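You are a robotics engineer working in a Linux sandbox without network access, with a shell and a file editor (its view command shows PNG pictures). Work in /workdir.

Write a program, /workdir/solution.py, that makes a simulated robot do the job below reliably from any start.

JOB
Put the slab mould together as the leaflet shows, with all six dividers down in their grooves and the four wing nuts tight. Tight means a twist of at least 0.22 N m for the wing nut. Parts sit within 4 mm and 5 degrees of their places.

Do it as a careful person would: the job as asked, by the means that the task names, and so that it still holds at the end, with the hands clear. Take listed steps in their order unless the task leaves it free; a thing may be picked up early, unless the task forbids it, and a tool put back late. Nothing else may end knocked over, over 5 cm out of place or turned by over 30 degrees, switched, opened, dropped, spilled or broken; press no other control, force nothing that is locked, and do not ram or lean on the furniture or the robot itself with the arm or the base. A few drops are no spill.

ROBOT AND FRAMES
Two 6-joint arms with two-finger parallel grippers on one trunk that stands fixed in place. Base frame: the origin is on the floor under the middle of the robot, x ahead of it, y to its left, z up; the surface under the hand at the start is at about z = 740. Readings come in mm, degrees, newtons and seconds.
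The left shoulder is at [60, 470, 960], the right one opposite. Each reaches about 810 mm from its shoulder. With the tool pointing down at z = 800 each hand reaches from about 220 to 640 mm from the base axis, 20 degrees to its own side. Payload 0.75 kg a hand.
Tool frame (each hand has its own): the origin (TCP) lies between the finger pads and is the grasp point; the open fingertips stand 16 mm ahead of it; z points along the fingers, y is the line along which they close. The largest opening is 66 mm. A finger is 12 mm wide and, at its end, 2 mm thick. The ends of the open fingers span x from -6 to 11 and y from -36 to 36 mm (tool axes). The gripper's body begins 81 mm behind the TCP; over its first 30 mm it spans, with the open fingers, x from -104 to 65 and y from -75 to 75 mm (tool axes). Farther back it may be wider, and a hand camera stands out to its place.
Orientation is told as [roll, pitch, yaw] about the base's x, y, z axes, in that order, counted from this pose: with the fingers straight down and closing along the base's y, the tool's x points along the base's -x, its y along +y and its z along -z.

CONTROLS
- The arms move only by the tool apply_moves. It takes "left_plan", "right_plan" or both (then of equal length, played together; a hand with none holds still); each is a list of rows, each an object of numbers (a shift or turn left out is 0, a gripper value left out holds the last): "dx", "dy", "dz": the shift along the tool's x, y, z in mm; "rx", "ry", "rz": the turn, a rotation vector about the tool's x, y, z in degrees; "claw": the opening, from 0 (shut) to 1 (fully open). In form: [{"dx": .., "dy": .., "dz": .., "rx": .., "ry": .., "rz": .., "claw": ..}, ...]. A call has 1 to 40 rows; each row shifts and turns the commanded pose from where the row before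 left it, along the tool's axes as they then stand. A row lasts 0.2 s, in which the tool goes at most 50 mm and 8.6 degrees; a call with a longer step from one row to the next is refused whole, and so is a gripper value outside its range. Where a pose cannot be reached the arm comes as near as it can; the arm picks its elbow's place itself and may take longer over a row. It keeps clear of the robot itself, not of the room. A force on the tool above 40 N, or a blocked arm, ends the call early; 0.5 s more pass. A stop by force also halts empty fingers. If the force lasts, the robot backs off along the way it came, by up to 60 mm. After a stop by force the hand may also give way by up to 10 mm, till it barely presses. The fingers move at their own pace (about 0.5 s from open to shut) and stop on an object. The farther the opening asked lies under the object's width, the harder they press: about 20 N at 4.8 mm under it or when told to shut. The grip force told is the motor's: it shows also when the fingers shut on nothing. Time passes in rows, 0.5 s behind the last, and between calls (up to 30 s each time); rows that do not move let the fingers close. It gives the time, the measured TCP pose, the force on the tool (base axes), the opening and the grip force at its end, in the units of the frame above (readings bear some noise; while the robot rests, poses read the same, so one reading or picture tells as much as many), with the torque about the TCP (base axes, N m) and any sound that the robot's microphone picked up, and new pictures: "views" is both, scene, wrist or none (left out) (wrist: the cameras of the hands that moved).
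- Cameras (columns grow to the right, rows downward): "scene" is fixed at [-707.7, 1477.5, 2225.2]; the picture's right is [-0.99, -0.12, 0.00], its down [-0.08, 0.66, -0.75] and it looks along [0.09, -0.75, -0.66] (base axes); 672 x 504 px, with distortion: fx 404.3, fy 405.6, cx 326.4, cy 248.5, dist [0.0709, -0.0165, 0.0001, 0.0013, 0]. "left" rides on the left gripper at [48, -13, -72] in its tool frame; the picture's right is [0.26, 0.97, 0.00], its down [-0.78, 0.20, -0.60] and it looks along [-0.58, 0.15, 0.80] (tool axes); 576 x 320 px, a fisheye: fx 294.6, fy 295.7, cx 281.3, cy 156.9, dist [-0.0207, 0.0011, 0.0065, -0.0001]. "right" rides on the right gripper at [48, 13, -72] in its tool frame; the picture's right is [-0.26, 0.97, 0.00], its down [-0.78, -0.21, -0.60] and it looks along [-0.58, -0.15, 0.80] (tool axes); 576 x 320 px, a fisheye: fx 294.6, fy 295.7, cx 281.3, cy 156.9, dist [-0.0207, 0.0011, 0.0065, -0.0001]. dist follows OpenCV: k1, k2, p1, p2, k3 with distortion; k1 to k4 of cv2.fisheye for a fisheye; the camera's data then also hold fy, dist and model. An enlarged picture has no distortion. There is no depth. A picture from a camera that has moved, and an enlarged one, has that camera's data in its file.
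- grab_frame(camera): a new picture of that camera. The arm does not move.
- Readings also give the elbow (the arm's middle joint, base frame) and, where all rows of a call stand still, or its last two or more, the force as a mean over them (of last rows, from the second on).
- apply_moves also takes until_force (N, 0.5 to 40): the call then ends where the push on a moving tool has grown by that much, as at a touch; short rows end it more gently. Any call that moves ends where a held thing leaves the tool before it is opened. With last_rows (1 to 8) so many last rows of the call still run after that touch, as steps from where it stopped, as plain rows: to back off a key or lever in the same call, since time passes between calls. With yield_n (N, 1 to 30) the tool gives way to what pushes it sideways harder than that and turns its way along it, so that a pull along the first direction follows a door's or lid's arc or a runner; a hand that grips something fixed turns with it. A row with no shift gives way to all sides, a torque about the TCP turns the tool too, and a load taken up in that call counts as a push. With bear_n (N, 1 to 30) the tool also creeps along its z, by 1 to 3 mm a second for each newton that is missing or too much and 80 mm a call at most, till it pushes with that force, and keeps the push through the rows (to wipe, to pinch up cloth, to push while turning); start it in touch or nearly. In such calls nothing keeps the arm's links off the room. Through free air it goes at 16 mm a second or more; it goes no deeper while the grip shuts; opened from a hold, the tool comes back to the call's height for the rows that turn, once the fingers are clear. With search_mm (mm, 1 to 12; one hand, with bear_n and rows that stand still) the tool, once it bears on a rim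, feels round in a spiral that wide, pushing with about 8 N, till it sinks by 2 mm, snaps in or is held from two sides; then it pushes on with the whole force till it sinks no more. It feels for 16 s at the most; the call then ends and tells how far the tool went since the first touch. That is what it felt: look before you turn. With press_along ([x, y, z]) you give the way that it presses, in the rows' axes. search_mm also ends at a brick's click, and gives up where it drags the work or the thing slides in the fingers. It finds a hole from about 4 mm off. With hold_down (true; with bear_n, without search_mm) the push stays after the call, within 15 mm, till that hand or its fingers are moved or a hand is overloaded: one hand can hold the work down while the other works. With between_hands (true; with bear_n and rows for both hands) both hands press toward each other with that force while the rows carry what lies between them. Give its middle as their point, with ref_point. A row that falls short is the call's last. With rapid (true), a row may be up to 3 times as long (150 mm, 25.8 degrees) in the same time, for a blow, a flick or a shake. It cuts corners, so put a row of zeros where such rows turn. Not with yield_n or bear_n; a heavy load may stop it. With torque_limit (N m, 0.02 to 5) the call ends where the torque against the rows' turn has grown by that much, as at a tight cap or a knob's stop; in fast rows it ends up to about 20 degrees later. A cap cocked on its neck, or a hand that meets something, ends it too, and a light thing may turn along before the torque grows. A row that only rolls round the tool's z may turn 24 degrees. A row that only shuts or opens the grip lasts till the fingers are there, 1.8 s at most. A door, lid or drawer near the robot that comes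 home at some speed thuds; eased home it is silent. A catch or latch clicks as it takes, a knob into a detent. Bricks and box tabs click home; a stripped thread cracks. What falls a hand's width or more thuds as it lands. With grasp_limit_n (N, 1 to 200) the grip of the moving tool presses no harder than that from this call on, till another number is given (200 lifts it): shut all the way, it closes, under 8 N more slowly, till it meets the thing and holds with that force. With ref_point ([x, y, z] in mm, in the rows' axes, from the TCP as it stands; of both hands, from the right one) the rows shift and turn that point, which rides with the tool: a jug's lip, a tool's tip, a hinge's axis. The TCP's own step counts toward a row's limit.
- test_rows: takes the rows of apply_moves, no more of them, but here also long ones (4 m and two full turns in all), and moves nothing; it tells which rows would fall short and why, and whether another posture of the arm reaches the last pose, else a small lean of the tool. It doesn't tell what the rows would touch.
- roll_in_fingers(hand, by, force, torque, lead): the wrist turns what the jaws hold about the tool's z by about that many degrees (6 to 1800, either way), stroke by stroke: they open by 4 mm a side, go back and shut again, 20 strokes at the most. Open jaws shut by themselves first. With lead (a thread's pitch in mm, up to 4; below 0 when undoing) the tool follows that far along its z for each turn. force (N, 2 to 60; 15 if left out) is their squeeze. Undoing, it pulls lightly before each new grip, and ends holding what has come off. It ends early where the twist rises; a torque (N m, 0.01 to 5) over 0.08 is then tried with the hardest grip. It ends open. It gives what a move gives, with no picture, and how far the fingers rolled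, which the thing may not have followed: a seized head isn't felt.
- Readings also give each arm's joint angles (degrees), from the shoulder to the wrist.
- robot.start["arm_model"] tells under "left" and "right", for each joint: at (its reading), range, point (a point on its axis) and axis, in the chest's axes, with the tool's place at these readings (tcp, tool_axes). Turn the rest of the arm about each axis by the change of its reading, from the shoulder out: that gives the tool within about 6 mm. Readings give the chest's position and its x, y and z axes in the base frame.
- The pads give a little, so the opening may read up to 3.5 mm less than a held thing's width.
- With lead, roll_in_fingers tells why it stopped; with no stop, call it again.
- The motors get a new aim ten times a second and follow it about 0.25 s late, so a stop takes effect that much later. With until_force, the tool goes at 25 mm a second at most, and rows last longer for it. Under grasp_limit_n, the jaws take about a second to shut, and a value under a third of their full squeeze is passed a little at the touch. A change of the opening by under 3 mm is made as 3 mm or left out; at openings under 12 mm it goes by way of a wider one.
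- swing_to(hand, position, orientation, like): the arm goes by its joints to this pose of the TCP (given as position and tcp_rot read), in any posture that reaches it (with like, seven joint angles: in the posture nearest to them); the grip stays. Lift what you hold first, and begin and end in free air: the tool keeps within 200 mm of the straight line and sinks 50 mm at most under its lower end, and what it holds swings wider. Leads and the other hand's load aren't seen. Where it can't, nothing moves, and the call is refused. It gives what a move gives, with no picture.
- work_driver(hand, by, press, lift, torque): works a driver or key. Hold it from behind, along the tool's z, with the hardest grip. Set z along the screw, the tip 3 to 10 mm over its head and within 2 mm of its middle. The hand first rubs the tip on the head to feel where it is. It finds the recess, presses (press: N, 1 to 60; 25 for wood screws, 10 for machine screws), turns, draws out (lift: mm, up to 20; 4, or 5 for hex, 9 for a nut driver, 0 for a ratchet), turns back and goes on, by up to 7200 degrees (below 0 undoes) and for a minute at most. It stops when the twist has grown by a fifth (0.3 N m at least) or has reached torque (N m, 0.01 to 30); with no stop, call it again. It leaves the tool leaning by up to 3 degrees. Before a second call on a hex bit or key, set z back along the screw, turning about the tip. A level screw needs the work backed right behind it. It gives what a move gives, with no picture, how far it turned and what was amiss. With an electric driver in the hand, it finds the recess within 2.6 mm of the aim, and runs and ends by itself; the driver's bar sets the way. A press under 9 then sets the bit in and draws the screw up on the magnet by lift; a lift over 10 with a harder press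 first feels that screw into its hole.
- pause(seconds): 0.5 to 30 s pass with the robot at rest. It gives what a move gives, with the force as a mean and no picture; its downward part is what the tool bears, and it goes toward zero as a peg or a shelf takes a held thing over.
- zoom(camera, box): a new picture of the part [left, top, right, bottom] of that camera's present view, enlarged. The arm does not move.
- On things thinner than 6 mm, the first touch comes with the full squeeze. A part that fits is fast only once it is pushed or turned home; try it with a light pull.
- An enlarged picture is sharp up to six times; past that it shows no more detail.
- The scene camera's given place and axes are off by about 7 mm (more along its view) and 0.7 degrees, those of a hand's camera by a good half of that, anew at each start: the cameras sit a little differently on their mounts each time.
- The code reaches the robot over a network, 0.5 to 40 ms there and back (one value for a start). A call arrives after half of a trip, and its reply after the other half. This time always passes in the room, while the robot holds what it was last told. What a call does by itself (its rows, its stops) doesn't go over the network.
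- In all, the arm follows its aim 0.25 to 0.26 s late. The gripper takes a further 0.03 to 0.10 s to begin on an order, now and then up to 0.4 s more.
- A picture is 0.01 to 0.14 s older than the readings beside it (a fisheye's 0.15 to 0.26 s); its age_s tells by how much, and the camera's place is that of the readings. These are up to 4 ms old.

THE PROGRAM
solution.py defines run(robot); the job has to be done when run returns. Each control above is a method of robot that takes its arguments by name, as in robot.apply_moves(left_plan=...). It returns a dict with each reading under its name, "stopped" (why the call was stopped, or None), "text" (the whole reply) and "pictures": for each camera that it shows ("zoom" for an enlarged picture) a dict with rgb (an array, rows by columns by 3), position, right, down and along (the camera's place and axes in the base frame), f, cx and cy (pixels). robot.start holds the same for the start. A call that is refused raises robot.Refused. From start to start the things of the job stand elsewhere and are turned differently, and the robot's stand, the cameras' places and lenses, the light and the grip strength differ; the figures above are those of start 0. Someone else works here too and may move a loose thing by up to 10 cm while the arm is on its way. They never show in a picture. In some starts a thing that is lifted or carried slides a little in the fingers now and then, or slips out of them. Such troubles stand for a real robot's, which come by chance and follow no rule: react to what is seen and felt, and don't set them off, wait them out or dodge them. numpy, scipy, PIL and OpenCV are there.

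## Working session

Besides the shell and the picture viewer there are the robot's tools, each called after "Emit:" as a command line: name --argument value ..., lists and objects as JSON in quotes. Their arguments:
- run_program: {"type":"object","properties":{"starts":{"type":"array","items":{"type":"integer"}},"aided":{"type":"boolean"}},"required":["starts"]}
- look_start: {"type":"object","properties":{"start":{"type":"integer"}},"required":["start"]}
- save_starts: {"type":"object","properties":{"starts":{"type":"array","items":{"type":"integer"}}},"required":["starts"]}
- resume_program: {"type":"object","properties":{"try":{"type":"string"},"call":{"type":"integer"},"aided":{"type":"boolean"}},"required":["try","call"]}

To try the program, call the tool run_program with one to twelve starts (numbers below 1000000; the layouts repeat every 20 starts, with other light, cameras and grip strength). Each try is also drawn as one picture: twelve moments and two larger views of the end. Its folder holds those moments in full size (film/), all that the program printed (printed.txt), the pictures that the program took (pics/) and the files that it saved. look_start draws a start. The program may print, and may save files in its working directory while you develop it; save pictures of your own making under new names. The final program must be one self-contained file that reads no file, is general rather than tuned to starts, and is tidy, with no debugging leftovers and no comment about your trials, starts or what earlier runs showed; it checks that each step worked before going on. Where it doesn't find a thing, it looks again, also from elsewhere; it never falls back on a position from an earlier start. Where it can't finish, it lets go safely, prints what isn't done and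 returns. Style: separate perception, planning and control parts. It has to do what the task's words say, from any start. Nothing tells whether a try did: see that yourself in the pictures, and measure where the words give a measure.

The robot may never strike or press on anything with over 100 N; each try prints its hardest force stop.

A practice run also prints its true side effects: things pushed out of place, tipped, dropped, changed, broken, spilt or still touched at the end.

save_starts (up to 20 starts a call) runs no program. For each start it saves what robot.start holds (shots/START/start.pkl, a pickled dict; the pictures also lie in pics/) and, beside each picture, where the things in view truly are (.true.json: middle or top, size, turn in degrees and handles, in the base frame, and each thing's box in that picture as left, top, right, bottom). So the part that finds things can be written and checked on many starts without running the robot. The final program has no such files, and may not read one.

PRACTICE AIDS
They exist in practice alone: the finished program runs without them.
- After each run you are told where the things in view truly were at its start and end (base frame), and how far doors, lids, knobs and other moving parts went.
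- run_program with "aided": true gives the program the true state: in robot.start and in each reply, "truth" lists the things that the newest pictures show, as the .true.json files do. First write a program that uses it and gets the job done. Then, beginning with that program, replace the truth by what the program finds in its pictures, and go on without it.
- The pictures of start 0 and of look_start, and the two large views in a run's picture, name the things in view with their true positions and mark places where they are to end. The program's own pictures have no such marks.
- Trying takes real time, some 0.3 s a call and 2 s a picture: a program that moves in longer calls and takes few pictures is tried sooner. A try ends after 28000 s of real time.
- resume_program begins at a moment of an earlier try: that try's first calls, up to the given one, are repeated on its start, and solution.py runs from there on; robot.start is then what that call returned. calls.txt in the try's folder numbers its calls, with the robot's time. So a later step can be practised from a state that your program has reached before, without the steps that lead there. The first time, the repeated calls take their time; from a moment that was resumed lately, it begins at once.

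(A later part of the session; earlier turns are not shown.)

```bash
cd /workdir; cat src/e_vision.py src/f_find.py
```

```text
# ----------------------------------------------------------------------------
# Perception: fitting the meshes' edges to pictures
# ----------------------------------------------------------------------------

TABLE_TONE = tones(MATERIALS["table"][0])


def camera_pose(picture):
    u, _, vt = np.linalg.svd(np.c_[picture["right"], picture["down"], picture["along"]])
    T = shift(*picture["position"])
    T[:3, :3] = u @ vt
    return T


class View:
    """A picture with its lens."""

    def __init__(self, picture, camera):
        self.camera = camera + " camera"
        self.rgb = np.asarray(picture["rgb"])
        self.size = np.array(self.rgb.shape[1::-1])
        self.focal = np.array([picture["f"], picture.get("fy", picture["f"])])
        self.centre = np.array([picture["cx"], picture["cy"]])
        self.model, self.dist = picture.get("model"), picture.get("dist")
        self.level = max(np.percentile(self.rgb[::4, ::4, 1], 75), 4.0)
        self.tones = tones(self.rgb, max(0.08 * self.level, 4.0))

    def project(self, points):
        """Pixels of points that are given in the camera's frame."""
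        xy, z, k = points[..., :2], points[..., 2:], self.dist
        if self.model == "fisheye":
            r = norm(xy)[..., None] + 1e-9
            t = np.minimum(np.arctan2(r, z), 1.5)
            flat = xy / r * t * (1 + t ** 2 * (k[0] + t ** 2 * (k[1] + t ** 2 * (k[2] + t ** 2 * k[3]))))
        else:
            flat = xy / np.maximum(z, 1e-3)
            if k is not None:
                r2 = np.minimum((flat ** 2).sum(-1, keepdims=True), 2.0)
                x, y = flat[..., :1], flat[..., 1:]
                flat = flat * (1 + r2 * (k[0] + r2 * (k[1] + r2 * k[4]))) + np.concatenate(
                    [2 * k[2] * x * y + k[3] * (r2 + 2 * x * x), k[2] * (r2 + 2 * y * y) + 2 * k[3] * x * y], -1)
        return flat * self.focal + self.centre

    def inside(self, pixels, border=2):
        return ((pixels > border) & (pixels < self.size - 1 - border)).all(-1)

    def read(self, pixels, image=None):
        """The picture's tones at these pixels (rows by columns by 2)."""
        return cv2.remap(self.tones if image is None else image, pixels.astype(np.float32), None,
                         cv2.INTER_LINEAR, borderMode=cv2.BORDER_REPLICATE)


def cast(origin, rays, placed):
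    """Distance to, expected tone of and index of the first of the placed (mesh, pose) on each ray."""
    depth = np.full(len(rays), 1e5)
    tone = np.tile(TABLE_TONE, (len(rays), 1))
    owner = np.full(len(rays), -1)
    for index, (mesh, T) in enumerate(placed):
        eye, local = (origin - T[:3, 3]) @ T[:3, :3], rays @ T[:3, :3]
        with np.errstate(divide="ignore", invalid="ignore"):
            t0, t1 = (mesh.low - eye) / local, (mesh.high - eye) / local
        enter, leave = np.minimum(t0, t1).max(1), np.maximum(t0, t1).min(1)
        near = np.flatnonzero((enter <= leave) & (leave > 0) & (enter < depth))
        facing = np.flatnonzero(((mesh.tris[:, 0] - eye) * mesh.normals).sum(1) < -1e-6)
        if not len(near) or not len(facing):
            continue
        tris, normals, local = mesh.tris[facing] - eye, mesh.normals[facing], local[near]
        hit = np.ones((len(near), len(facing)), bool)
        for k in range(3):
            hit &= local @ np.cross(tris[:, k], tris[:, (k + 1) % 3]).T <= 0
        distance = np.where(hit, (tris[:, 0] * normals).sum(1) / np.minimum(local @ normals.T, -1e-9), 1e6)
        first = distance.argmin(1)
        distance = distance[np.arange(len(near)), first]
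        nearer = distance < depth[near]
        near, first = near[nearer], facing[first[nearer]]
        depth[near], owner[near] = distance[nearer], index
        tone[near] = mesh.tri_look[first, :3]
        tone[near, 0] -= mesh.tri_look[first, 3] * (1 - np.clip(mesh.normals[first] @ T[2, :3], 0, 1))
    return depth, tone, owner


class Edges:
    """Points on the edges that a view should show, with the contrast expected across each."""

    def __init__(self, view, frames, meshes, sought, spacing):
        camera, camera_twist = frames[view.camera]
        back, origin = inv(camera), camera[:3, 3]
        rows = [np.zeros((0, 9))]
        for index, name in enumerate(meshes):
            if name not in sought:
                continue
            T, s = back @ frames[name][0], meshes[name].samples
            sight = s[:, :3] - inv(T)[:3, 3]
            s = s[np.minimum((sight * s[:, 6:9]).sum(1), (sight * s[:, 9:12]).sum(1)) < 0]
            points, along = apply(T, s[:, :3]), s[:, 3:6] @ T[:3, :3].T
            pixels = view.project(points)
            pitch = norm(view.project(points + 0.1 * along) - pixels) * 10 + 1e-6
            every = 2.0 ** np.clip(np.round(np.log2(spacing / pitch)), 0, 6)
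            keep = view.inside(pixels, 4) & (points[:, 2] > 15) & (s[:, 14] % every == 0) & (pitch > 0.15)
            rows.append(np.c_[points, along, s[:, 12], index * 1000 + s[:, 13], np.full(len(s), index)][keep])
        rows = np.concatenate(rows)
        points = rows[:, :3]
        pixels = view.project(points)
        slope = np.stack([view.project(points + d) - pixels for d in 0.01 * np.eye(3)], -1) * 100
        tangent = unit(np.einsum("nij,nj->ni", slope, rows[:, 3:6]))
        normal = np.c_[-tangent[:, 1], tangent[:, 0]]
        gradient = np.einsum("ni,nij->nj", normal, slope) @ camera[:3, :3].T
        world = apply(camera, points)
        pixel_step = gradient / (gradient ** 2).sum(1, keepdims=True)
        rays = unit(world - origin + np.array([-2.2, -0.15, 0.15, 2.2])[:, None, None] * pixel_step)
        placed = [(mesh, frames[name][0]) for name, mesh in meshes.items()]
        depth, tone, owner = cast(origin, rays.reshape(-1, 3), placed)
        depth, tone, owner = depth.reshape(4, -1), tone.reshape(4, -1, 3), owner.reshape(4, -1)
        contrast = tone[2] - tone[1]
        keep = ((depth[1:3].max(0) > norm(world - origin) - 0.6) & (owner[1:3] == rows[:, 8]).any(0)
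                & (norm(contrast) > 0.13) & (norm(tone[0] - tone[1]) < 0.12) & (norm(tone[3] - tone[2]) < 0.12))
        names = np.array(list(meshes))
        self.view, self.name, self.edge = view, names[rows[keep, 8].astype(int)], rows[keep, 7].astype(int)
        self.pixels, self.normal, self.tangent = pixels[keep], normal[keep], tangent[keep]
        self.world, self.contrast, self.scale = world[keep], contrast[keep], norm(gradient[keep])
        self.blur = rows[keep, 6] * self.scale
        screw = np.c_[gradient, np.cross(world, gradient)][keep]
        self.jacobian = np.zeros((len(screw), camera_twist.shape[1]))
        for name in set(self.name):
            self.jacobian[self.name == name] = screw[self.name == name] @ (frames[name][1] - camera_twist)

    def peaks(self, reach, count):
        """Offsets along the normals, and strengths, of the best edges of the expected kind."""
        if not len(self.pixels):
            return np.zeros((0, count)), np.zeros((0, count))
        steps = np.arange(-reach - 3, reach + 4)
        line = self.pixels[:, None] + steps[:, None] * self.normal[:, None]
        profile = sum(self.view.read(line + k * self.tangent[:, None]) for k in (-1.6, 0, 1.6)) / 3
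        slope = ndimage.gaussian_filter1d(profile, 0.9, axis=1, order=1) * 3.0
        answer = np.einsum("nkc,nc->nk", slope, unit(self.contrast))
        before, here, after = answer[:, :-2], answer[:, 1:-1], answer[:, 2:]
        agreement = np.clip(here / (norm(slope[:, 1:-1]) + 1e-6), 0, 1)
        enough = 0.3 * norm(self.contrast)[:, None]
        strength = np.where((here > before) & (here >= after) & (here > 0.04) & self.view.inside(line[:, 1:-1]),
                            agreement ** 2 * here ** 2 / (here ** 2 + enough ** 2), 0)
        offset = steps[1:-1] + 0.5 * (after - before) / np.maximum(2 * here - before - after, 1e-6)
        best = np.argsort(-strength, 1)[:, :count]
        return np.take_along_axis(offset, best, 1).clip(-reach - 3, reach + 3), np.take_along_axis(strength, best, 1)

    def weights(self):
        """Points on one edge share its bias, so many of them count for little more than a few."""
        _, which, counts = np.unique(self.edge, return_inverse=True, return_counts=True)
        return 1 / (0.4 ** 2 + counts[which] * (0.1 ** 2 + self.blur ** 2))


def pull(offsets, strengths, predicted, width):
    """Where the peaks within about a width draw each point, and how surely."""
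    w = strengths * np.exp(-0.5 * ((offsets - predicted[..., None]) / width[..., None]) ** 2)
    total = w.sum(-1)
    return (w * offsets).sum(-1) / (total + 1e-9), total / (total + 0.15), w.max(-1)


def align(A, start, offsets, strengths, weights, blur, reach, tries):
    """Find z near zero (unit prior) so that A (z - start) meets the peaks. Gives z and the points' weights."""
    u, s, vt = np.linalg.svd(A, full_matrices=False)
    basis = vt[s > 0.02].T
    B, here = (A @ basis).astype(np.float32), A @ start
    offsets, strengths = (offsets + here[:, None]).astype(np.float32), strengths.astype(np.float32)
    size = basis.shape[1]
    z = np.random.default_rng(0).normal(size=(tries, size)) * np.linspace(0.3, 1.2, tries)[:, None]
    z[0] = start @ basis
    final = np.hypot(0.8, blur).astype(np.float32)
    width = max(reach / (5.0 if tries > 1 else 3.0), 1.0)
    for stage in range(14):
        widths = np.maximum(width, final)
        target, sure, best = pull(offsets, strengths, z @ B.T, widths)
        if stage >= 3 and len(z) > 3:
            order = np.argsort(-(best.sum(1) - 0.5 * (z ** 2).sum(1)))[:max(3, len(z) * 2 // 3)]
            z, target, sure = z[order], target[order], sure[order]
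        w = sure * weights / (1 + weights * 4 * (widths - final) ** 2)
        H = (w[:, None, :].astype(np.float32) * B.T) @ B + np.eye(size)
        z = np.linalg.solve(H, ((w * target) @ B)[..., None])[..., 0]
        width *= 0.75
    best = pull(offsets, strengths, z @ B.T, final)[2]
    k = np.argmax(best.sum(1) - 0.5 * (z ** 2).sum(1))
    return basis @ z[k], w[k], pull(offsets, strengths, B @ z[k], 1.5 * final)[2]


class Fit:
    """The change of the belief that best explains some views, and how well each body then shows."""

    def __init__(self, belief, views, sought=None, tries=60):
        self.belief = belief
        meshes = {name: belief.bodies[name].mesh for name in belief.visible()}
        sought = set(meshes if sought is None else sought)
        values, vectors = np.linalg.eigh(belief.cov)
        root = vectors[:, values > 1e-10] * np.sqrt(values[values > 1e-10])
        z = np.zeros(root.shape[1])
        self.step, self.cov, self.seen, self.surprise, self.score = root @ z, belief.cov, {}, 0.0, 0.0
        reach = None
        for stage in range(5):
            frames = {name: belief.frame(name, root @ z) for name in [*meshes, *(v.camera for v in views)]}
            self.edges = [Edges(view, frames, meshes, sought, 6.0 if stage else 9.0) for view in views]
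            A = np.concatenate([e.jacobian for e in self.edges]) @ root
            if len(A) < 8:
                return
            wide = stage == 0 or reach > 12
            if stage == 0:
                reach = int(np.clip(2.5 * np.percentile(norm(A), 90), 5, 60))
            else:
                reach = max(4, reach // 3)
            offsets, strengths = (np.concatenate(x) for x in zip(*(e.peaks(reach, 3 + reach // 10)
                                                                   for e in self.edges)))
            found, w, match = align(A, z, offsets, strengths, np.concatenate([e.weights() for e in self.edges]),
                                    np.concatenate([e.blur for e in self.edges]), reach,
                                    tries if stage == 0 and reach > 5 else 1)
            moved, z = np.percentile(np.abs(A @ (found - z)), 95), found
            if moved < 1.0 and not wide:
                break
        self.step, self.surprise, self.match, self.score = root @ z, z @ z, match, match.sum()
        self.cov = root @ np.linalg.solve(np.eye(len(z)) + (A.T * w) @ A, root.T)
        names = np.concatenate([e.name for e in self.edges])
        self.seen = {name: (int((names == name).sum()), float((match[names == name] > 0.25).mean()))
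                     for name in set(names)}

    def commit(self):
        self.belief.commit(self.step, self.cov)


# ----------------------------------------------------------------------------
# Perception: finding things whose place is not known
# ----------------------------------------------------------------------------

WORK_LOW, WORK_HIGH = np.array([120.0, -700.0]), np.array([900.0, 900.0])


def ramp(value, zero, one):
    return np.clip((value - zero) / (one - zero), 0, 1)


def finger_mask(belief, view):
    """True where the camera's own fingers fill the picture."""
    hand, mask = view.camera.split()[0], np.zeros(view.rgb.shape[:2], np.uint8)
    back = inv(belief.bodies[view.camera].local)
    for sign in (-1, 1):
        points = np.r_[FINGER_POINTS, [(x, y, -70) for x in (-30, 0, 30) for y in (5, 45)]]
        pixels = view.project(apply(back, (points + (0, belief.gap[hand] / 2, 0)) * (1, sign, 1)))
        cv2.fillConvexPoly(mask, cv2.convexHull(np.clip(pixels, -9999, 9999).astype(np.int32)), 1)
    return cv2.dilate(mask, np.ones((9, 9), np.uint8)) > 0


class Plan:
    """A view redrawn as seen from straight above, its tones counted from the table's. Rows run along x."""

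    def __init__(self, belief, view, height, pitch):
        self.pitch = pitch
        x, y = np.meshgrid(*(np.arange(a, b, pitch) for a, b in zip(WORK_LOW, WORK_HIGH)), indexing="ij")
        self.points = np.stack([x, y, np.full_like(x, height)], -1)
        local = apply(inv(belief.pose(view.camera)), self.points)
        pixels = view.project(local)
        hidden = view.read(pixels, finger_mask(belief, view).astype(np.float32)) > 0.1
        self.valid = view.inside(pixels) & (local[..., 2] > 0.45 * norm(local)) & ~hidden
        self.tones = view.read(pixels, cv2.GaussianBlur(view.tones, (0, 0), max(pitch / 4, 0.6)))
        self.tones -= self.table_tone(self.tones[self.valid & (x > 330) & (x < 720) & (np.abs(y - 130) < 560)])

    @staticmethod
    def table_tone(samples):
        """The commonest tone that is about grey."""
        samples = samples[(np.abs(samples[:, 2] - 0.05) < 0.25) & (np.abs(samples[:, 1] + 0.05) < 0.2)][::7]
        if len(samples) < 20:
            return TABLE_TONE
        trials = samples[::len(samples) // 100 + 1]
        near = norm((samples - trials[:, None]) / (0.25, 0.06, 0.06)) < 1
        return np.median(samples[near[near.sum(1).argmax()]], 0)

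    def wood(self):
        return ramp(self.tones[..., 2], -0.08, -0.2)

    def blue(self):
        return ramp(self.tones[..., 2], 0.07, 0.18)


def board_candidates(plan, kind, count):
    """The likeliest poses, up to a half turn, of the base or a holder: wood inside an outline and none around."""
    half = MESHES[kind].high[:2]
    wood = plan.wood()
    inner = ndimage.grey_closing(np.maximum(wood, plan.blue()), 5)
    inner, outer = (np.float32(np.where(plan.valid, image, unseen)) for image, unseen in ((inner, 0.55), (wood, 0.4)))
    span = np.arange(-42, 43) * plan.pitch
    grid = np.stack(np.meshgrid(span, span, indexing="ij"), -1)
    yaws, scores = np.arange(0, 180, 4), []
    for yaw in yaws:
        beyond = (np.abs(grid @ rot_z(yaw)[:2, :2]) - half).max(-1)
        masks = [np.float32(mask / mask.sum()) for mask in (beyond < 0, (beyond < 0) & (beyond > -22),
                                                            (beyond > 3) & (beyond < 22))]
        scores.append(cv2.filter2D(inner, -1, masks[0] + masks[1]) - cv2.filter2D(outer, -1, 1.4 * masks[2]))
    best, turn = np.max(scores, 0), np.argmax(scores, 0)
    peaks = np.argwhere((best == ndimage.maximum_filter(best, 13)) & (best > 0.7))
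    peaks = sorted(map(tuple, peaks), key=lambda peak: -best[peak])[:count]
    return [planar(*plan.points[peak][:2], TABLE_Z, yaws[turn[peak]]) for peak in peaks]


def family(belief, name):
    """A body and all that rides with it."""
    return [name] + [member for child in belief.children(name) for member in family(belief, child)]


def showing(fit, names):
    """How many edge points of these bodies are in view, and the share of them that is found."""
    counts = np.array([fit.seen.get(name, (0, 0.0)) for name in names])
    return counts[:, 0].sum(), counts[:, 0] @ counts[:, 1] / max(counts[:, 0].sum(), 1)


def amiss(fit, board):
    """Whether much of a board should be in view and little of it is."""
    count, share = showing(fit, family(fit.belief, board))
    return count > 60 and share < 0.3


def find_board(belief, view, kind):
    """Search a view for the base or a holder with its contents: the best fit, on a copy of the belief, or None."""
    plan, trials = Plan(belief, view, TABLE_Z + 16, 5.0), []
    others = [belief.pose(name) for name in SLOTS if name != kind and name in belief.visible()]
    for T in board_candidates(plan, kind, 3 + len(others)):
        if any(norm((T - other)[:2, 3]) < 190 for other in others):
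            continue
        turns = range(0, 360, 90 if kind == "divider holder" else 180)
        if kind == "base":
            turns = [180 * round(wrap(yaw_of(belief.pose(kind)) - yaw_of(T)) / 180) if kind in belief.bodies else 0]
        for turn in turns:
            twin = belief.copy()
            twin.put_as_seen(kind, kind, T @ rot_z(turn), view.camera, (9, 9, 0, 0, 0, 3))
            for index, (part, x, y) in enumerate(SLOTS[kind]):
                name = f"{part} #{index}"
                if name not in belief.bodies or belief.bodies[name].parent == kind:
                    twin.put(name, part, kind, shift(x, y, HOLDER_FLOOR), (0.8, 0.5, 0, 0.6, 0, 0.25))
            fit = Fit(twin, [view], family(twin, kind), tries=150)
            count, share = showing(fit, family(twin, kind))
            if count > 50 and share > 0.55:
                trials.append((share - 0.002 * fit.surprise, fit))
    return max(trials, key=lambda trial: trial[0], default=(0, None))[1]


def table_front(belief, view):
    """The x of the table's near edge: the first step in tone on the way from the base towards the robot."""
    plan = Plan(belief, view, TABLE_Z, 3.0)
    bare = plan.valid & ~ndimage.binary_dilation(plan.tones[..., 2] < -0.3, iterations=4)
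    bare &= np.abs(plan.points[..., 1] - 150) < 400
    bare, xs = bare[3:] & bare[:-3], plan.points[1:-2, 0, 0] + 1.5
    step = ndimage.maximum_filter1d(norm((plan.tones[3:] - plan.tones[:-3]) / (0.2, 0.06, 0.06)), 3, axis=0)
    edge = ((bare & (step > 1)).sum(1) > 0.55 * bare.sum(1) + 10) & (xs < belief.pose("base")[0, 3] - 130)
    return max(xs[edge].max(initial=0) - 6, ROBOT_FRONT + 9)
```

```bash
cd /workdir; cat src/g_nuts.py src/h_plates.py src/k_plan.py
```

```text
# ----------------------------------------------------------------------------
# Perception: finding nuts, upright or fallen
# ----------------------------------------------------------------------------

LEVELS = TABLE_Z + np.array([0.0, HOLDER_FLOOR, BASE_SIZE[2], MOULD_TOP])
NUT_PIECES = [np.array([(x, y, z) for x, y in circle(0, 0, HUB_RADIUS) for z in (0, HUB_HEIGHT)])] + [
    np.array([(sign * x, y * WING_THICKNESS / 2, z) for x, z in WING for y in (-1, 1)]) for sign in (-1, 1)]
NUT_POINTS = np.concatenate(NUT_PIECES)


def nuts_of(belief):
    return [name for name in belief.visible() if belief.bodies[name].kind == "nut"]


def middle_of(belief, name):
    return apply(belief.pose(name), belief.bodies[name].mesh.centre)


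def floor_heights(belief, points):
    """The height of what lies under each of these points, nuts and hands aside."""
    placed = [(belief.bodies[name].mesh, belief.pose(name)) for name in belief.visible()
              if belief.carrier(name) is None and belief.bodies[name].kind != "nut"]
    top = np.r_[np.mean(points, 0)[:2], 2e4]
    rays = unit(np.asarray(points) - top)
    return np.maximum(top[2] + cast(top, rays, placed)[0] * rays[:, 2], TABLE_Z)


def nut_likeness(tone):
    """High where a tone is dark and not that of wood."""
    return 0.8 * tone[..., 2] - tone[..., 0]


def dark_spots(belief, view):
    """Points on the sight lines to dark grey patches of a nut's size, each with its contrast."""
    plan = Plan(belief, view, TABLE_Z + 18, 2.0)
    bright, blue, valid = plan.tones[..., 0], plan.tones[..., 2], np.float32(plan.valid)
    like = ramp(bright, -0.1, -0.55) * ramp(blue, -0.5, -0.28) * ramp(blue, 0.3, 0.15) * valid
    x, y = np.meshgrid(*[np.arange(-18, 19) * plan.pitch] * 2)
    radius, sector = np.hypot(x, y), (np.arctan2(y, x) / RAD + 180) // 45 % 8

    def mean(mask, unseen):
        kernel = np.float32(mask / mask.sum())
        seen = cv2.filter2D(valid, -1, kernel)
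        return np.where(seen > 0.6, cv2.filter2D(like, -1, kernel) / np.maximum(seen, 0.6), unseen)

    core = mean(radius < 11, -9)
    around = np.sort([mean((radius > 26) & (radius < 35) & (sector == k), 0) for k in range(8)], 0)[-3]
    score = (core - around) * (plan.points[..., 0] > belief.front - 10)
    labels, count = ndimage.label((score == ndimage.maximum_filter(score, 19)) & (score > 0.35))
    return [(score[peak], plan.points[peak]) for peak in ndimage.maximum_position(score, labels, range(1, count + 1))]


def behind_known_nut(belief, view, spot):
    eye = belief.pose(view.camera)[:3, 3]
    return any(norm(np.cross(middle_of(belief, name) - eye, unit(spot - eye))) < 17 for name in nuts_of(belief))


def resting_poses():
    """The ways that a nut rests on a floor, with its middle over the origin, and how sure each is."""
    upright, loose = (1.5, 1.5, 0.3, 0.3, 0.3, 6), (3, 3, 3, 9, 9, 12)
    for yaw in range(0, 180, 15):
        yield rot_z(yaw), upright
        yield planar(0, 0, 2 * NUT_MIDDLE[2], yaw) @ rot_x(180), loose
    for yaw, roll in itertools.product(range(0, 360, 15), (-22, 0, 22)):
        yield planar(0, 0, HUB_RADIUS, yaw) @ rot_x(90) @ rot_z(roll) @ shift(*-NUT_MIDDLE), loose


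def nut_guesses(belief, view, spot):
    """Poses (score, pose, spread) of a nut near a sight line, scored by how well its outline shows."""
    camera = belief.pose(view.camera)
    eye, back = camera[:3, 3], inv(camera)
    scale = min(1.6 * norm(spot - eye) / view.focal[0], 1)
    like = cv2.resize(nut_likeness(view.tones), None, fx=scale, fy=scale, interpolation=cv2.INTER_AREA)

    def slopes(image):
        return np.dstack(np.gradient(cv2.GaussianBlur(image, (0, 0), 1.2)))

    seen = slopes(like)
    seen = np.pad(seen / (norm(seen)[..., None] + 0.04), ((70, 70), (70, 70), (0, 0)))
    for level in LEVELS:
        point = eye + (spot - eye) * (level + 11 - eye[2]) / (spot[2] - eye[2])
        if np.abs(floor_heights(belief, [(*xy, level) for xy in circle(*point[:2], 9, 8)]) - level).min() > 2:
            continue
        centre = np.round(view.project(apply(back, point)) * scale).astype(int)
        window = seen[max(centre[1], 0):centre[1] + 141, max(centre[0], 0):centre[0] + 141]
        if window.shape[:2] != (141, 141):
            continue
        moves = [view.project(apply(back, point + d)) - view.project(apply(back, point)) for d in np.eye(3)[:2]]
        for rest, spread in resting_poses():
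            T, mask = shift(*point[:2], level) @ rest, np.zeros((95, 95), np.uint8)
            for piece in NUT_PIECES:
                pixels = (view.project(apply(back @ T, piece)) + 0.5) * scale - 0.5 - centre + 47
                cv2.fillConvexPoly(mask, cv2.convexHull(np.int32(pixels * 16)), 255, cv2.LINE_AA, 4)
            outline = slopes(np.float32(mask))
            _, score, _, where = cv2.minMaxLoc(cv2.matchTemplate(window, outline, cv2.TM_CCORR))
            offset = np.linalg.solve(np.transpose(moves) * scale, np.subtract(where, 23))
            yield score / norm(outline).sum(), shift(*offset) @ T, spread


def nut_candidates(belief, view, target):
    """Points on the sight lines to what may be nuts around a target, the likeliest first."""
    rated = [(contrast, max((guess[0] for guess in nut_guesses(belief, view, spot)), default=0), spot)
             for contrast, spot in dark_spots(belief, view)
             if norm((spot - target)[:2]) < 230 and not behind_known_nut(belief, view, spot)]
    return [spot for _, outline, spot in sorted(rated, key=lambda r: -r[0] - 3 * r[1]) if outline > 0.42]


def find_nut(belief, view, spot, name):
    """Search an enlarged view for a nut near a point: the best fit, on a copy of the belief, or None."""
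    trials, tried = [], []
    for score, T, spread in sorted(nut_guesses(belief, view, spot), key=lambda guess: -guess[0]):
        if len(tried) == 6 or score < 0.3:
            break
        if any(angle_between(T[:3, 2], U[:3, 2]) < 20 and abs(T[:3, 0] @ U[:3, 0]) > 0.95 and norm((T - U)[:3, 3]) < 7
               for U in tried):
            continue
        tried.append(T)
        twin = belief.copy()
        twin.put_as_seen(name, "nut", T, view.camera, np.zeros(6))
        twin.loosen(name, spread, NUT_MIDDLE)
        fit = Fit(twin, [view], [name])
        count, share = showing(fit, [name])
        if count > 30 and share > 0.55:
            trials.append((share - 0.003 * fit.surprise + 0.05 * (tilt_of(T) < 1), fit))
    return max(trials, key=lambda trial: trial[0], default=(0, None))[1]
# ----------------------------------------------------------------------------
# Perception: finding a wall or a divider that has fallen
# ----------------------------------------------------------------------------

PLATE_MIDDLE = np.array([0.0, 0.0, HEIGHT / 2])
FLIPS = [turn_about(PLATE_MIDDLE, vector) for vector in 180 * np.eye(4, 3, -1)]


def rendered(belief, plan, eye):
    """The tones that the known things should have in a plan drawn from an eye, and their heights."""
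    rays = unit(plan.points[plan.valid] - eye)
    depth, tone, _ = cast(eye, rays, [(belief.bodies[name].mesh, belief.pose(name)) for name in belief.visible()])
    tones, heights = np.zeros_like(plan.tones), np.full(plan.valid.shape, TABLE_Z, np.float32)
    tones[plan.valid], heights[plan.valid] = tone - TABLE_TONE, np.maximum(eye[2] + depth * rays[:, 2], TABLE_Z)
    return tones, heights


class Clues:
    """What a view shows that the known things don't explain: edges, and the colour of a kind of plate."""

    def __init__(self, belief, view, kind):
        plan = Plan(belief, view, TABLE_Z + 20, 2.0)
        self.eye, self.origin, self.pitch = belief.pose(view.camera)[:3, 3], plan.points[0, 0], plan.pitch
        expected, heights = rendered(belief, plan, self.eye)
        steps = norm(np.concatenate(np.gradient(np.dstack([expected, heights / 60]), axis=(0, 1)), -1))
        fresh = ~ndimage.binary_dilation((steps > 0.05) | ~plan.valid, iterations=1)
        gx, gy = np.gradient(plan.tones, axis=(0, 1))
        xx, yy, xy = (gx * gx).sum(-1), (gy * gy).sum(-1), (gx * gy).sum(-1)
        edges = np.dstack([yy - xx, -2 * xy]) * (fresh / (xx + yy + 0.04 ** 2))[..., None]
        colour, shade = MATERIALS[kind]
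        own = tones(colour) - TABLE_TONE - (shade / 3, 0, 0)
        unknown, unlike = (norm((plan.tones - tone) / (0.45, 0.1, 0.13)) for tone in (expected, own))
        colour = np.clip(np.minimum(unknown, 2.5) - unlike, -1, 1) * plan.valid
        self.maps = np.dstack([cv2.GaussianBlur(np.float32(np.dstack([edges, colour])), (0, 0), 1.5), heights])

    def read(self, points):
        """The places of points in the plan, and the maps there; nothing where known things hide them."""
        rays = points - np.float32(self.eye)
        flat = rays[..., :2] * (np.float32(self.origin[2] - self.eye[2]) / rays[..., 2:])
        flat = (flat + np.float32(self.eye - self.origin)[:2]) / np.float32(self.pitch)
        maps = cv2.remap(self.maps, np.ascontiguousarray(flat[..., ::-1]), None, cv2.INTER_LINEAR)
        return flat, maps[..., :3] * (points[..., 2:] > maps[..., 3:] - 4)

    def score(self, kind, poses):
        """How well a plate shows in each of these poses of its middle."""
        half, total = np.array([LENGTH[kind], THICKNESS[kind], HEIGHT]) / 2, 0
        eye = np.einsum("nji,nj->ni", poses[:, :3, :3], self.eye - poses[:, :3, 3]) / half
        for axis, count in ((0, 12), (2, 4)):
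            for face, rim in itertools.product((-1, 1), repeat=2):
                line = np.tile([rim, face, rim], (count, 1)).astype(float)
                line[:, axis] = np.linspace(-0.9, 0.9, count)
                flat, maps = self.read(placed_points(poses, line * half))
                x, y = unit(flat[:, -1] - flat[:, 0]).T
                seen = (eye[:, 1] * face > 1) | (eye[:, 2 - axis] * rim > 1)
                total = total + seen * (maps[..., :2].sum(1) * np.c_[x * x - y * y, 2 * x * y]).sum(1) / 48
        inside = np.array(list(itertools.product(np.linspace(-0.93, 0.93, 12), [0], (-0.7, 0, 0.7))))
        return total + 0.5 * self.read(placed_points(poses, inside * half))[1][..., 2].mean(1)


def placed_points(poses, points):
    return np.float32(points) @ np.float32(poses[:, :3, :3]).transpose(0, 2, 1) + np.float32(poses[:, None, :3, 3])


def pose_stack(shifts, turns):
    poses = np.tile(np.eye(4), (len(shifts), 1, 1))
    poses[:, :3, :3], poses[:, :3, 3] = turns.as_matrix(), shifts
    return poses


def fallen_poses(belief, kind, last, random, count=30000):
    """Chance poses of a plate's middle that rest on the known things around its last pose."""
    wide = np.where(random.random((count, 1)) < 0.3, 3.0, 1.0)
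    x, y, yaw = (random.normal(size=(count, 3)) * wide * (30, 40, 14)).T
    roll = np.where(random.random(count) < 0.6, random.choice((-90, 0, 90), count), random.uniform(-110, 110, count))
    pitch = random.normal(size=count) * np.where(random.random(count) < 0.5, 0.1, 10)
    poses = planar(*apply(last, PLATE_MIDDLE)[:2], 0, yaw_of(last)) @ pose_stack(
        np.c_[x, y, 0 * x], Rotation.from_euler("xyz", np.c_[roll, pitch, yaw], degrees=True))
    grid = np.stack(np.meshgrid(*(np.arange(a, b, 3.0) for a, b in zip(WORK_LOW, WORK_HIGH)), [TABLE_Z], indexing="ij"), -1)
    floor = floor_heights(belief, grid.reshape(-1, 3)).reshape(grid.shape[:2])
    points = placed_points(poses, box_points(MESHES[kind].low, MESHES[kind].high, 26) - PLATE_MIDDLE)
    cells = np.clip((points[..., :2] - WORK_LOW) / 3 + 0.5, 0, np.subtract(floor.shape, 1)).astype(int)
    poses[:, 2, 3] = (floor[cells[..., 0], cells[..., 1]] - points[..., 2]).max(1)
    return poses


def plate_guesses(belief, name, clues, places):
    """Poses (score, pose) of a lost plate that suit the clues, the best first. places: where it may stand upright."""
    kind, last, random = belief.bodies[name].kind, belief.pose(name), np.random.default_rng(len(clues))

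    def score(poses):
        return sum(clue.score(kind, poses) for clue in clues) / len(clues)

    standing = np.array([T @ shift(along, 0, HEIGHT / 2) for T in places for along in range(-90, 91, 10)])
    poses = np.concatenate([standing, fallen_poses(belief, kind, last, random)])
    poses = poses[np.argsort(-score(poses))[:120]]
    for width in np.geomspace(1.5, 0.2, 14):
        steps = random.normal(size=(24 * len(poses), 6)) * width * (8, 3, 3, 8, 2, 2)
        steps *= random.random(steps.shape) < 0.6
        steps[::24] = 0
        trials = np.repeat(poses, 24, 0) @ pose_stack(steps[:, :3], Rotation.from_rotvec(steps[:, 3:], degrees=True))
        poses = trials[score(trials).reshape(-1, 24).argmax(1) + 24 * np.arange(len(poses))]
    guesses, scores = [], score(poses)
    for k in np.argsort(-scores):
        T = max((poses[k] @ shift(*-PLATE_MIDDLE) @ flip for flip in FLIPS), key=lambda T: (T * last)[:3, :3].sum())
        if all(np.abs(to_vector(inv(T) @ other) / (25, 8, 8, 20, 6, 6)).max() > 1 for _, other in guesses):
            guesses.append((scores[k], T))
    return guesses


def find_plate(belief, view, name, clues, places):
    """Search for a lost plate: the best fit to the newest view, on a copy of the belief, or None."""
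    trials = []
    for score, T in plate_guesses(belief, name, clues, places)[:3]:
        twin = belief.copy()
        twin.put(name, twin.bodies[name].kind, "base", inv(twin.pose("base")) @ T, np.zeros(6))
        twin.attach(name, None)
        twin.loosen(name, (5, 3, 3, 7, 2, 2), PLATE_MIDDLE)
        fit = Fit(twin, [view], [name])
        count, share = showing(fit, [name])
        if count > 20 and share > 0.4:
            trials.append((share + 3 * score, fit))
    return max(trials, key=lambda trial: trial[0], default=(0, None))[1]
# ----------------------------------------------------------------------------
# Planning: reach, clearance and routes
# ----------------------------------------------------------------------------

STRETCH_LIMIT = 598.0
ROBOT_FRONT, ROBOT_TOP = 186.0, 835.0
STEEP, SLANT = range(-28, 25, 4), (0, -8, 8, -16, 16, 24)


def box_points(low, high, pitch):
    """Points over the faces of a box."""
    grid = np.array(list(itertools.product(*(np.linspace(a, b, int((b - a) / pitch) + 2) for a, b in zip(low, high)))))
    return grid[(np.isclose(grid, low) | np.isclose(grid, high)).any(1)]


def finger_points():
    sections, points = np.array(FINGER)[::-1], []
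    for z in (17.0, 12, 6, 0, -7, -14, -21, -28, -38, -48, -58):
        x0, x1, y0, y1 = (np.interp(z, sections[:, 0], column) for column in sections[:, 1:].T)
        points += [(x, y, z) for x in np.linspace(x0, x1, 3 if z > -20 else 4) for y in (y0, y1)]
    return np.array(points)


FINGER_POINTS = finger_points()
PALM_POINTS = np.concatenate([box_points(*np.transpose(box), 26) for box in PALM])
HAND_BOXES = np.array(PALM + [((-17, 17), (-35, 35), (-28, 16)), ((-28, 33), (-42, 42), (-76, -28))], float)


def hand_points(gap):
    finger = FINGER_POINTS + (0, gap / 2, 0)
    return np.r_[finger, finger * (1, -1, 1), PALM_POINTS]


def body_points(mesh, pitch=16):
    return np.concatenate([box_points(low, high, pitch) for low, high in mesh.solids])


class Room:
    """What stands in the way, as boxes."""

    def __init__(self, belief, leave=()):
        names = [name for name in belief.visible() if name not in leave and belief.carrier(name) is None]
        placed = [(inv(belief.pose(name)), box) for name in names for box in belief.bodies[name].mesh.solids]
        placed = placed or [(shift(z=-TABLE_Z), np.array([(200, -600, 0), (800, 600, 2 * STUD_TOP)]))]
        self.turns = np.array([T[:3, :3] for T, _ in placed])
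        self.shifts = np.array([T[:3, 3] - box.mean(0) for T, box in placed])
        self.halves = np.array([(box[1] - box[0]) / 2 for _, box in placed])
        self.centres = -np.einsum("nji,nj->ni", self.turns, self.shifts)
        self.tops = self.centres[:, 2] + (np.abs(self.turns[:, :, 2]) * self.halves).sum(1)
        self.back = belief.back

    def clearance(self, points, table=True):
        """The least distance from these points to anything; below zero inside it."""
        x, z = points[:, 0], points[:, 2]
        least = min(np.maximum(x - ROBOT_FRONT, z - ROBOT_TOP).min(), (self.back + 0.4 * (z - TABLE_Z) - x).min(), 40.0)
        if table:
            least = min(least, z.min() - TABLE_Z)
        points = points[z < self.tops.max() + 40]
        if len(points):
            near = norm(np.maximum(np.abs(self.centres - (points.min(0) + points.max(0)) / 2)
                                   - np.ptp(points, axis=0) / 2, 0)) < norm(self.halves) + 40
            if near.any():
                d = np.abs(points @ self.turns[near].transpose(0, 2, 1) + self.shifts[near, None]) - self.halves[near, None]
                least = min(least, (norm(np.maximum(d, 0)) + np.minimum(d.max(-1), 0)).min())
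        return least


def ease(belief, hand, T):
    """How well a pose lies within the arm's reach and ranges (mm or degrees); below zero outside."""
    arm = belief.arms[hand]
    spare = STRETCH_LIMIT - arm.stretch(T)
    if spare < 0:
        return spare
    q = belief.readings_for(hand, T)
    return min(spare, 2 * (np.minimum(q - arm.low, arm.high - q).min() - 4), 2 * (q[4] - 12), 2 * (60 - q[1]) + 10)


def raised(T, rise):
    """A tool's pose drawn back upward, square to the line along which its fingers close."""
    return shift(*rise * unit(UP - T[2, 1] * T[:3, 1])) @ T


def pulled_in(arm, T, limit=601.0):
    """The pose itself, or the nearest one at that height with the wrist within reach."""
    wrist = T[:3, 3] - arm.tool * T[:3, 2] - arm.shoulder
    allowed = np.sqrt(max(limit ** 2 - wrist[2] ** 2, 0))
    return shift(*-unit(wrist[:2]) * max(norm(wrist[:2]) - allowed, 0)) @ T


def route(belief, hand, start, end, points, floor):
    """Readings from start to the pose end that keep the hand's points above the height floor on the way."""
    arm = belief.arms[hand]

    def lifted(T, share=1.0):
        return pulled_in(arm, shift(z=share * max(floor - apply(T, points)[:, 2].min(), 0)) @ T)

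    begin = arm.forward(belief.true_joints(hand, start))
    ends = [arm.inverse(lifted(T)) for T in (begin, end)]
    poses = [lifted(begin, share) for share in (0.33, 0.67)]
    poses += [lifted(arm.forward(q)) for q in np.linspace(*ends, int(np.abs(ends[1] - ends[0]).max() / 5) + 2)]
    poses += [lifted(end, share) for share in (0.67, 0.33, 0)]
    return unwound([start] + [belief.readings_for(hand, T) for T in poses])


def unwound(path):
    path = np.array(path)
    path[:, 5] = np.unwrap(path[:, 5], period=360)
    return path


def viewpoint(belief, hand, target, distance, heading, leans):
    """A pose from which the hand's camera sees a point from a distance, at the first lean that is handy."""
    spot = apply(belief.bodies[hand + " camera"].local, distance * unit((0, -0.1, 1)))
    poses = [tool_pose(target, heading, lean) @ shift(*-spot) for lean in leans]
    spares = [min(ease(belief, hand, T), 20, apply(T, PALM_POINTS)[:, 0].min() - 150) for T in poses]
    return poses[int(np.argmax(spares))]


def hands_apart(first, second, gap=30.0):
    """The least distance between two hands at these poses."""
    points, least = hand_points(gap), np.inf
    for T in (inv(first) @ second, inv(second) @ first):
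        d = np.abs(apply(T, points)[:, None] - HAND_BOXES.mean(2)) - np.ptp(HAND_BOXES, axis=2) / 2
        least = min(least, (norm(np.maximum(d, 0)) + np.minimum(d.max(-1), 0)).min())
    return least


def arm_balls(belief, hand, q, load):
    """Balls (x, y, z, radius) that cover the forearm, the hand and points on what it holds."""
    frames = belief.arms[hand].frames(belief.true_joints(hand, q))
    forearm = np.linspace(frames[2][:3, 3], frames[3][:3, 3], 4)
    return np.r_[np.c_[forearm, np.full(4, 50)], [(*apply(frames[5], (-15, 0, -110)), 105), (*frames[5][:3, 3], 45)],
                 np.c_[apply(frames[5], load), np.full(len(load), 20)]]


def balls_apart(first, second):
    return (norm(first[:, None, :3] - second[:, :3]) - first[:, None, 3] - second[:, 3]).min()
```

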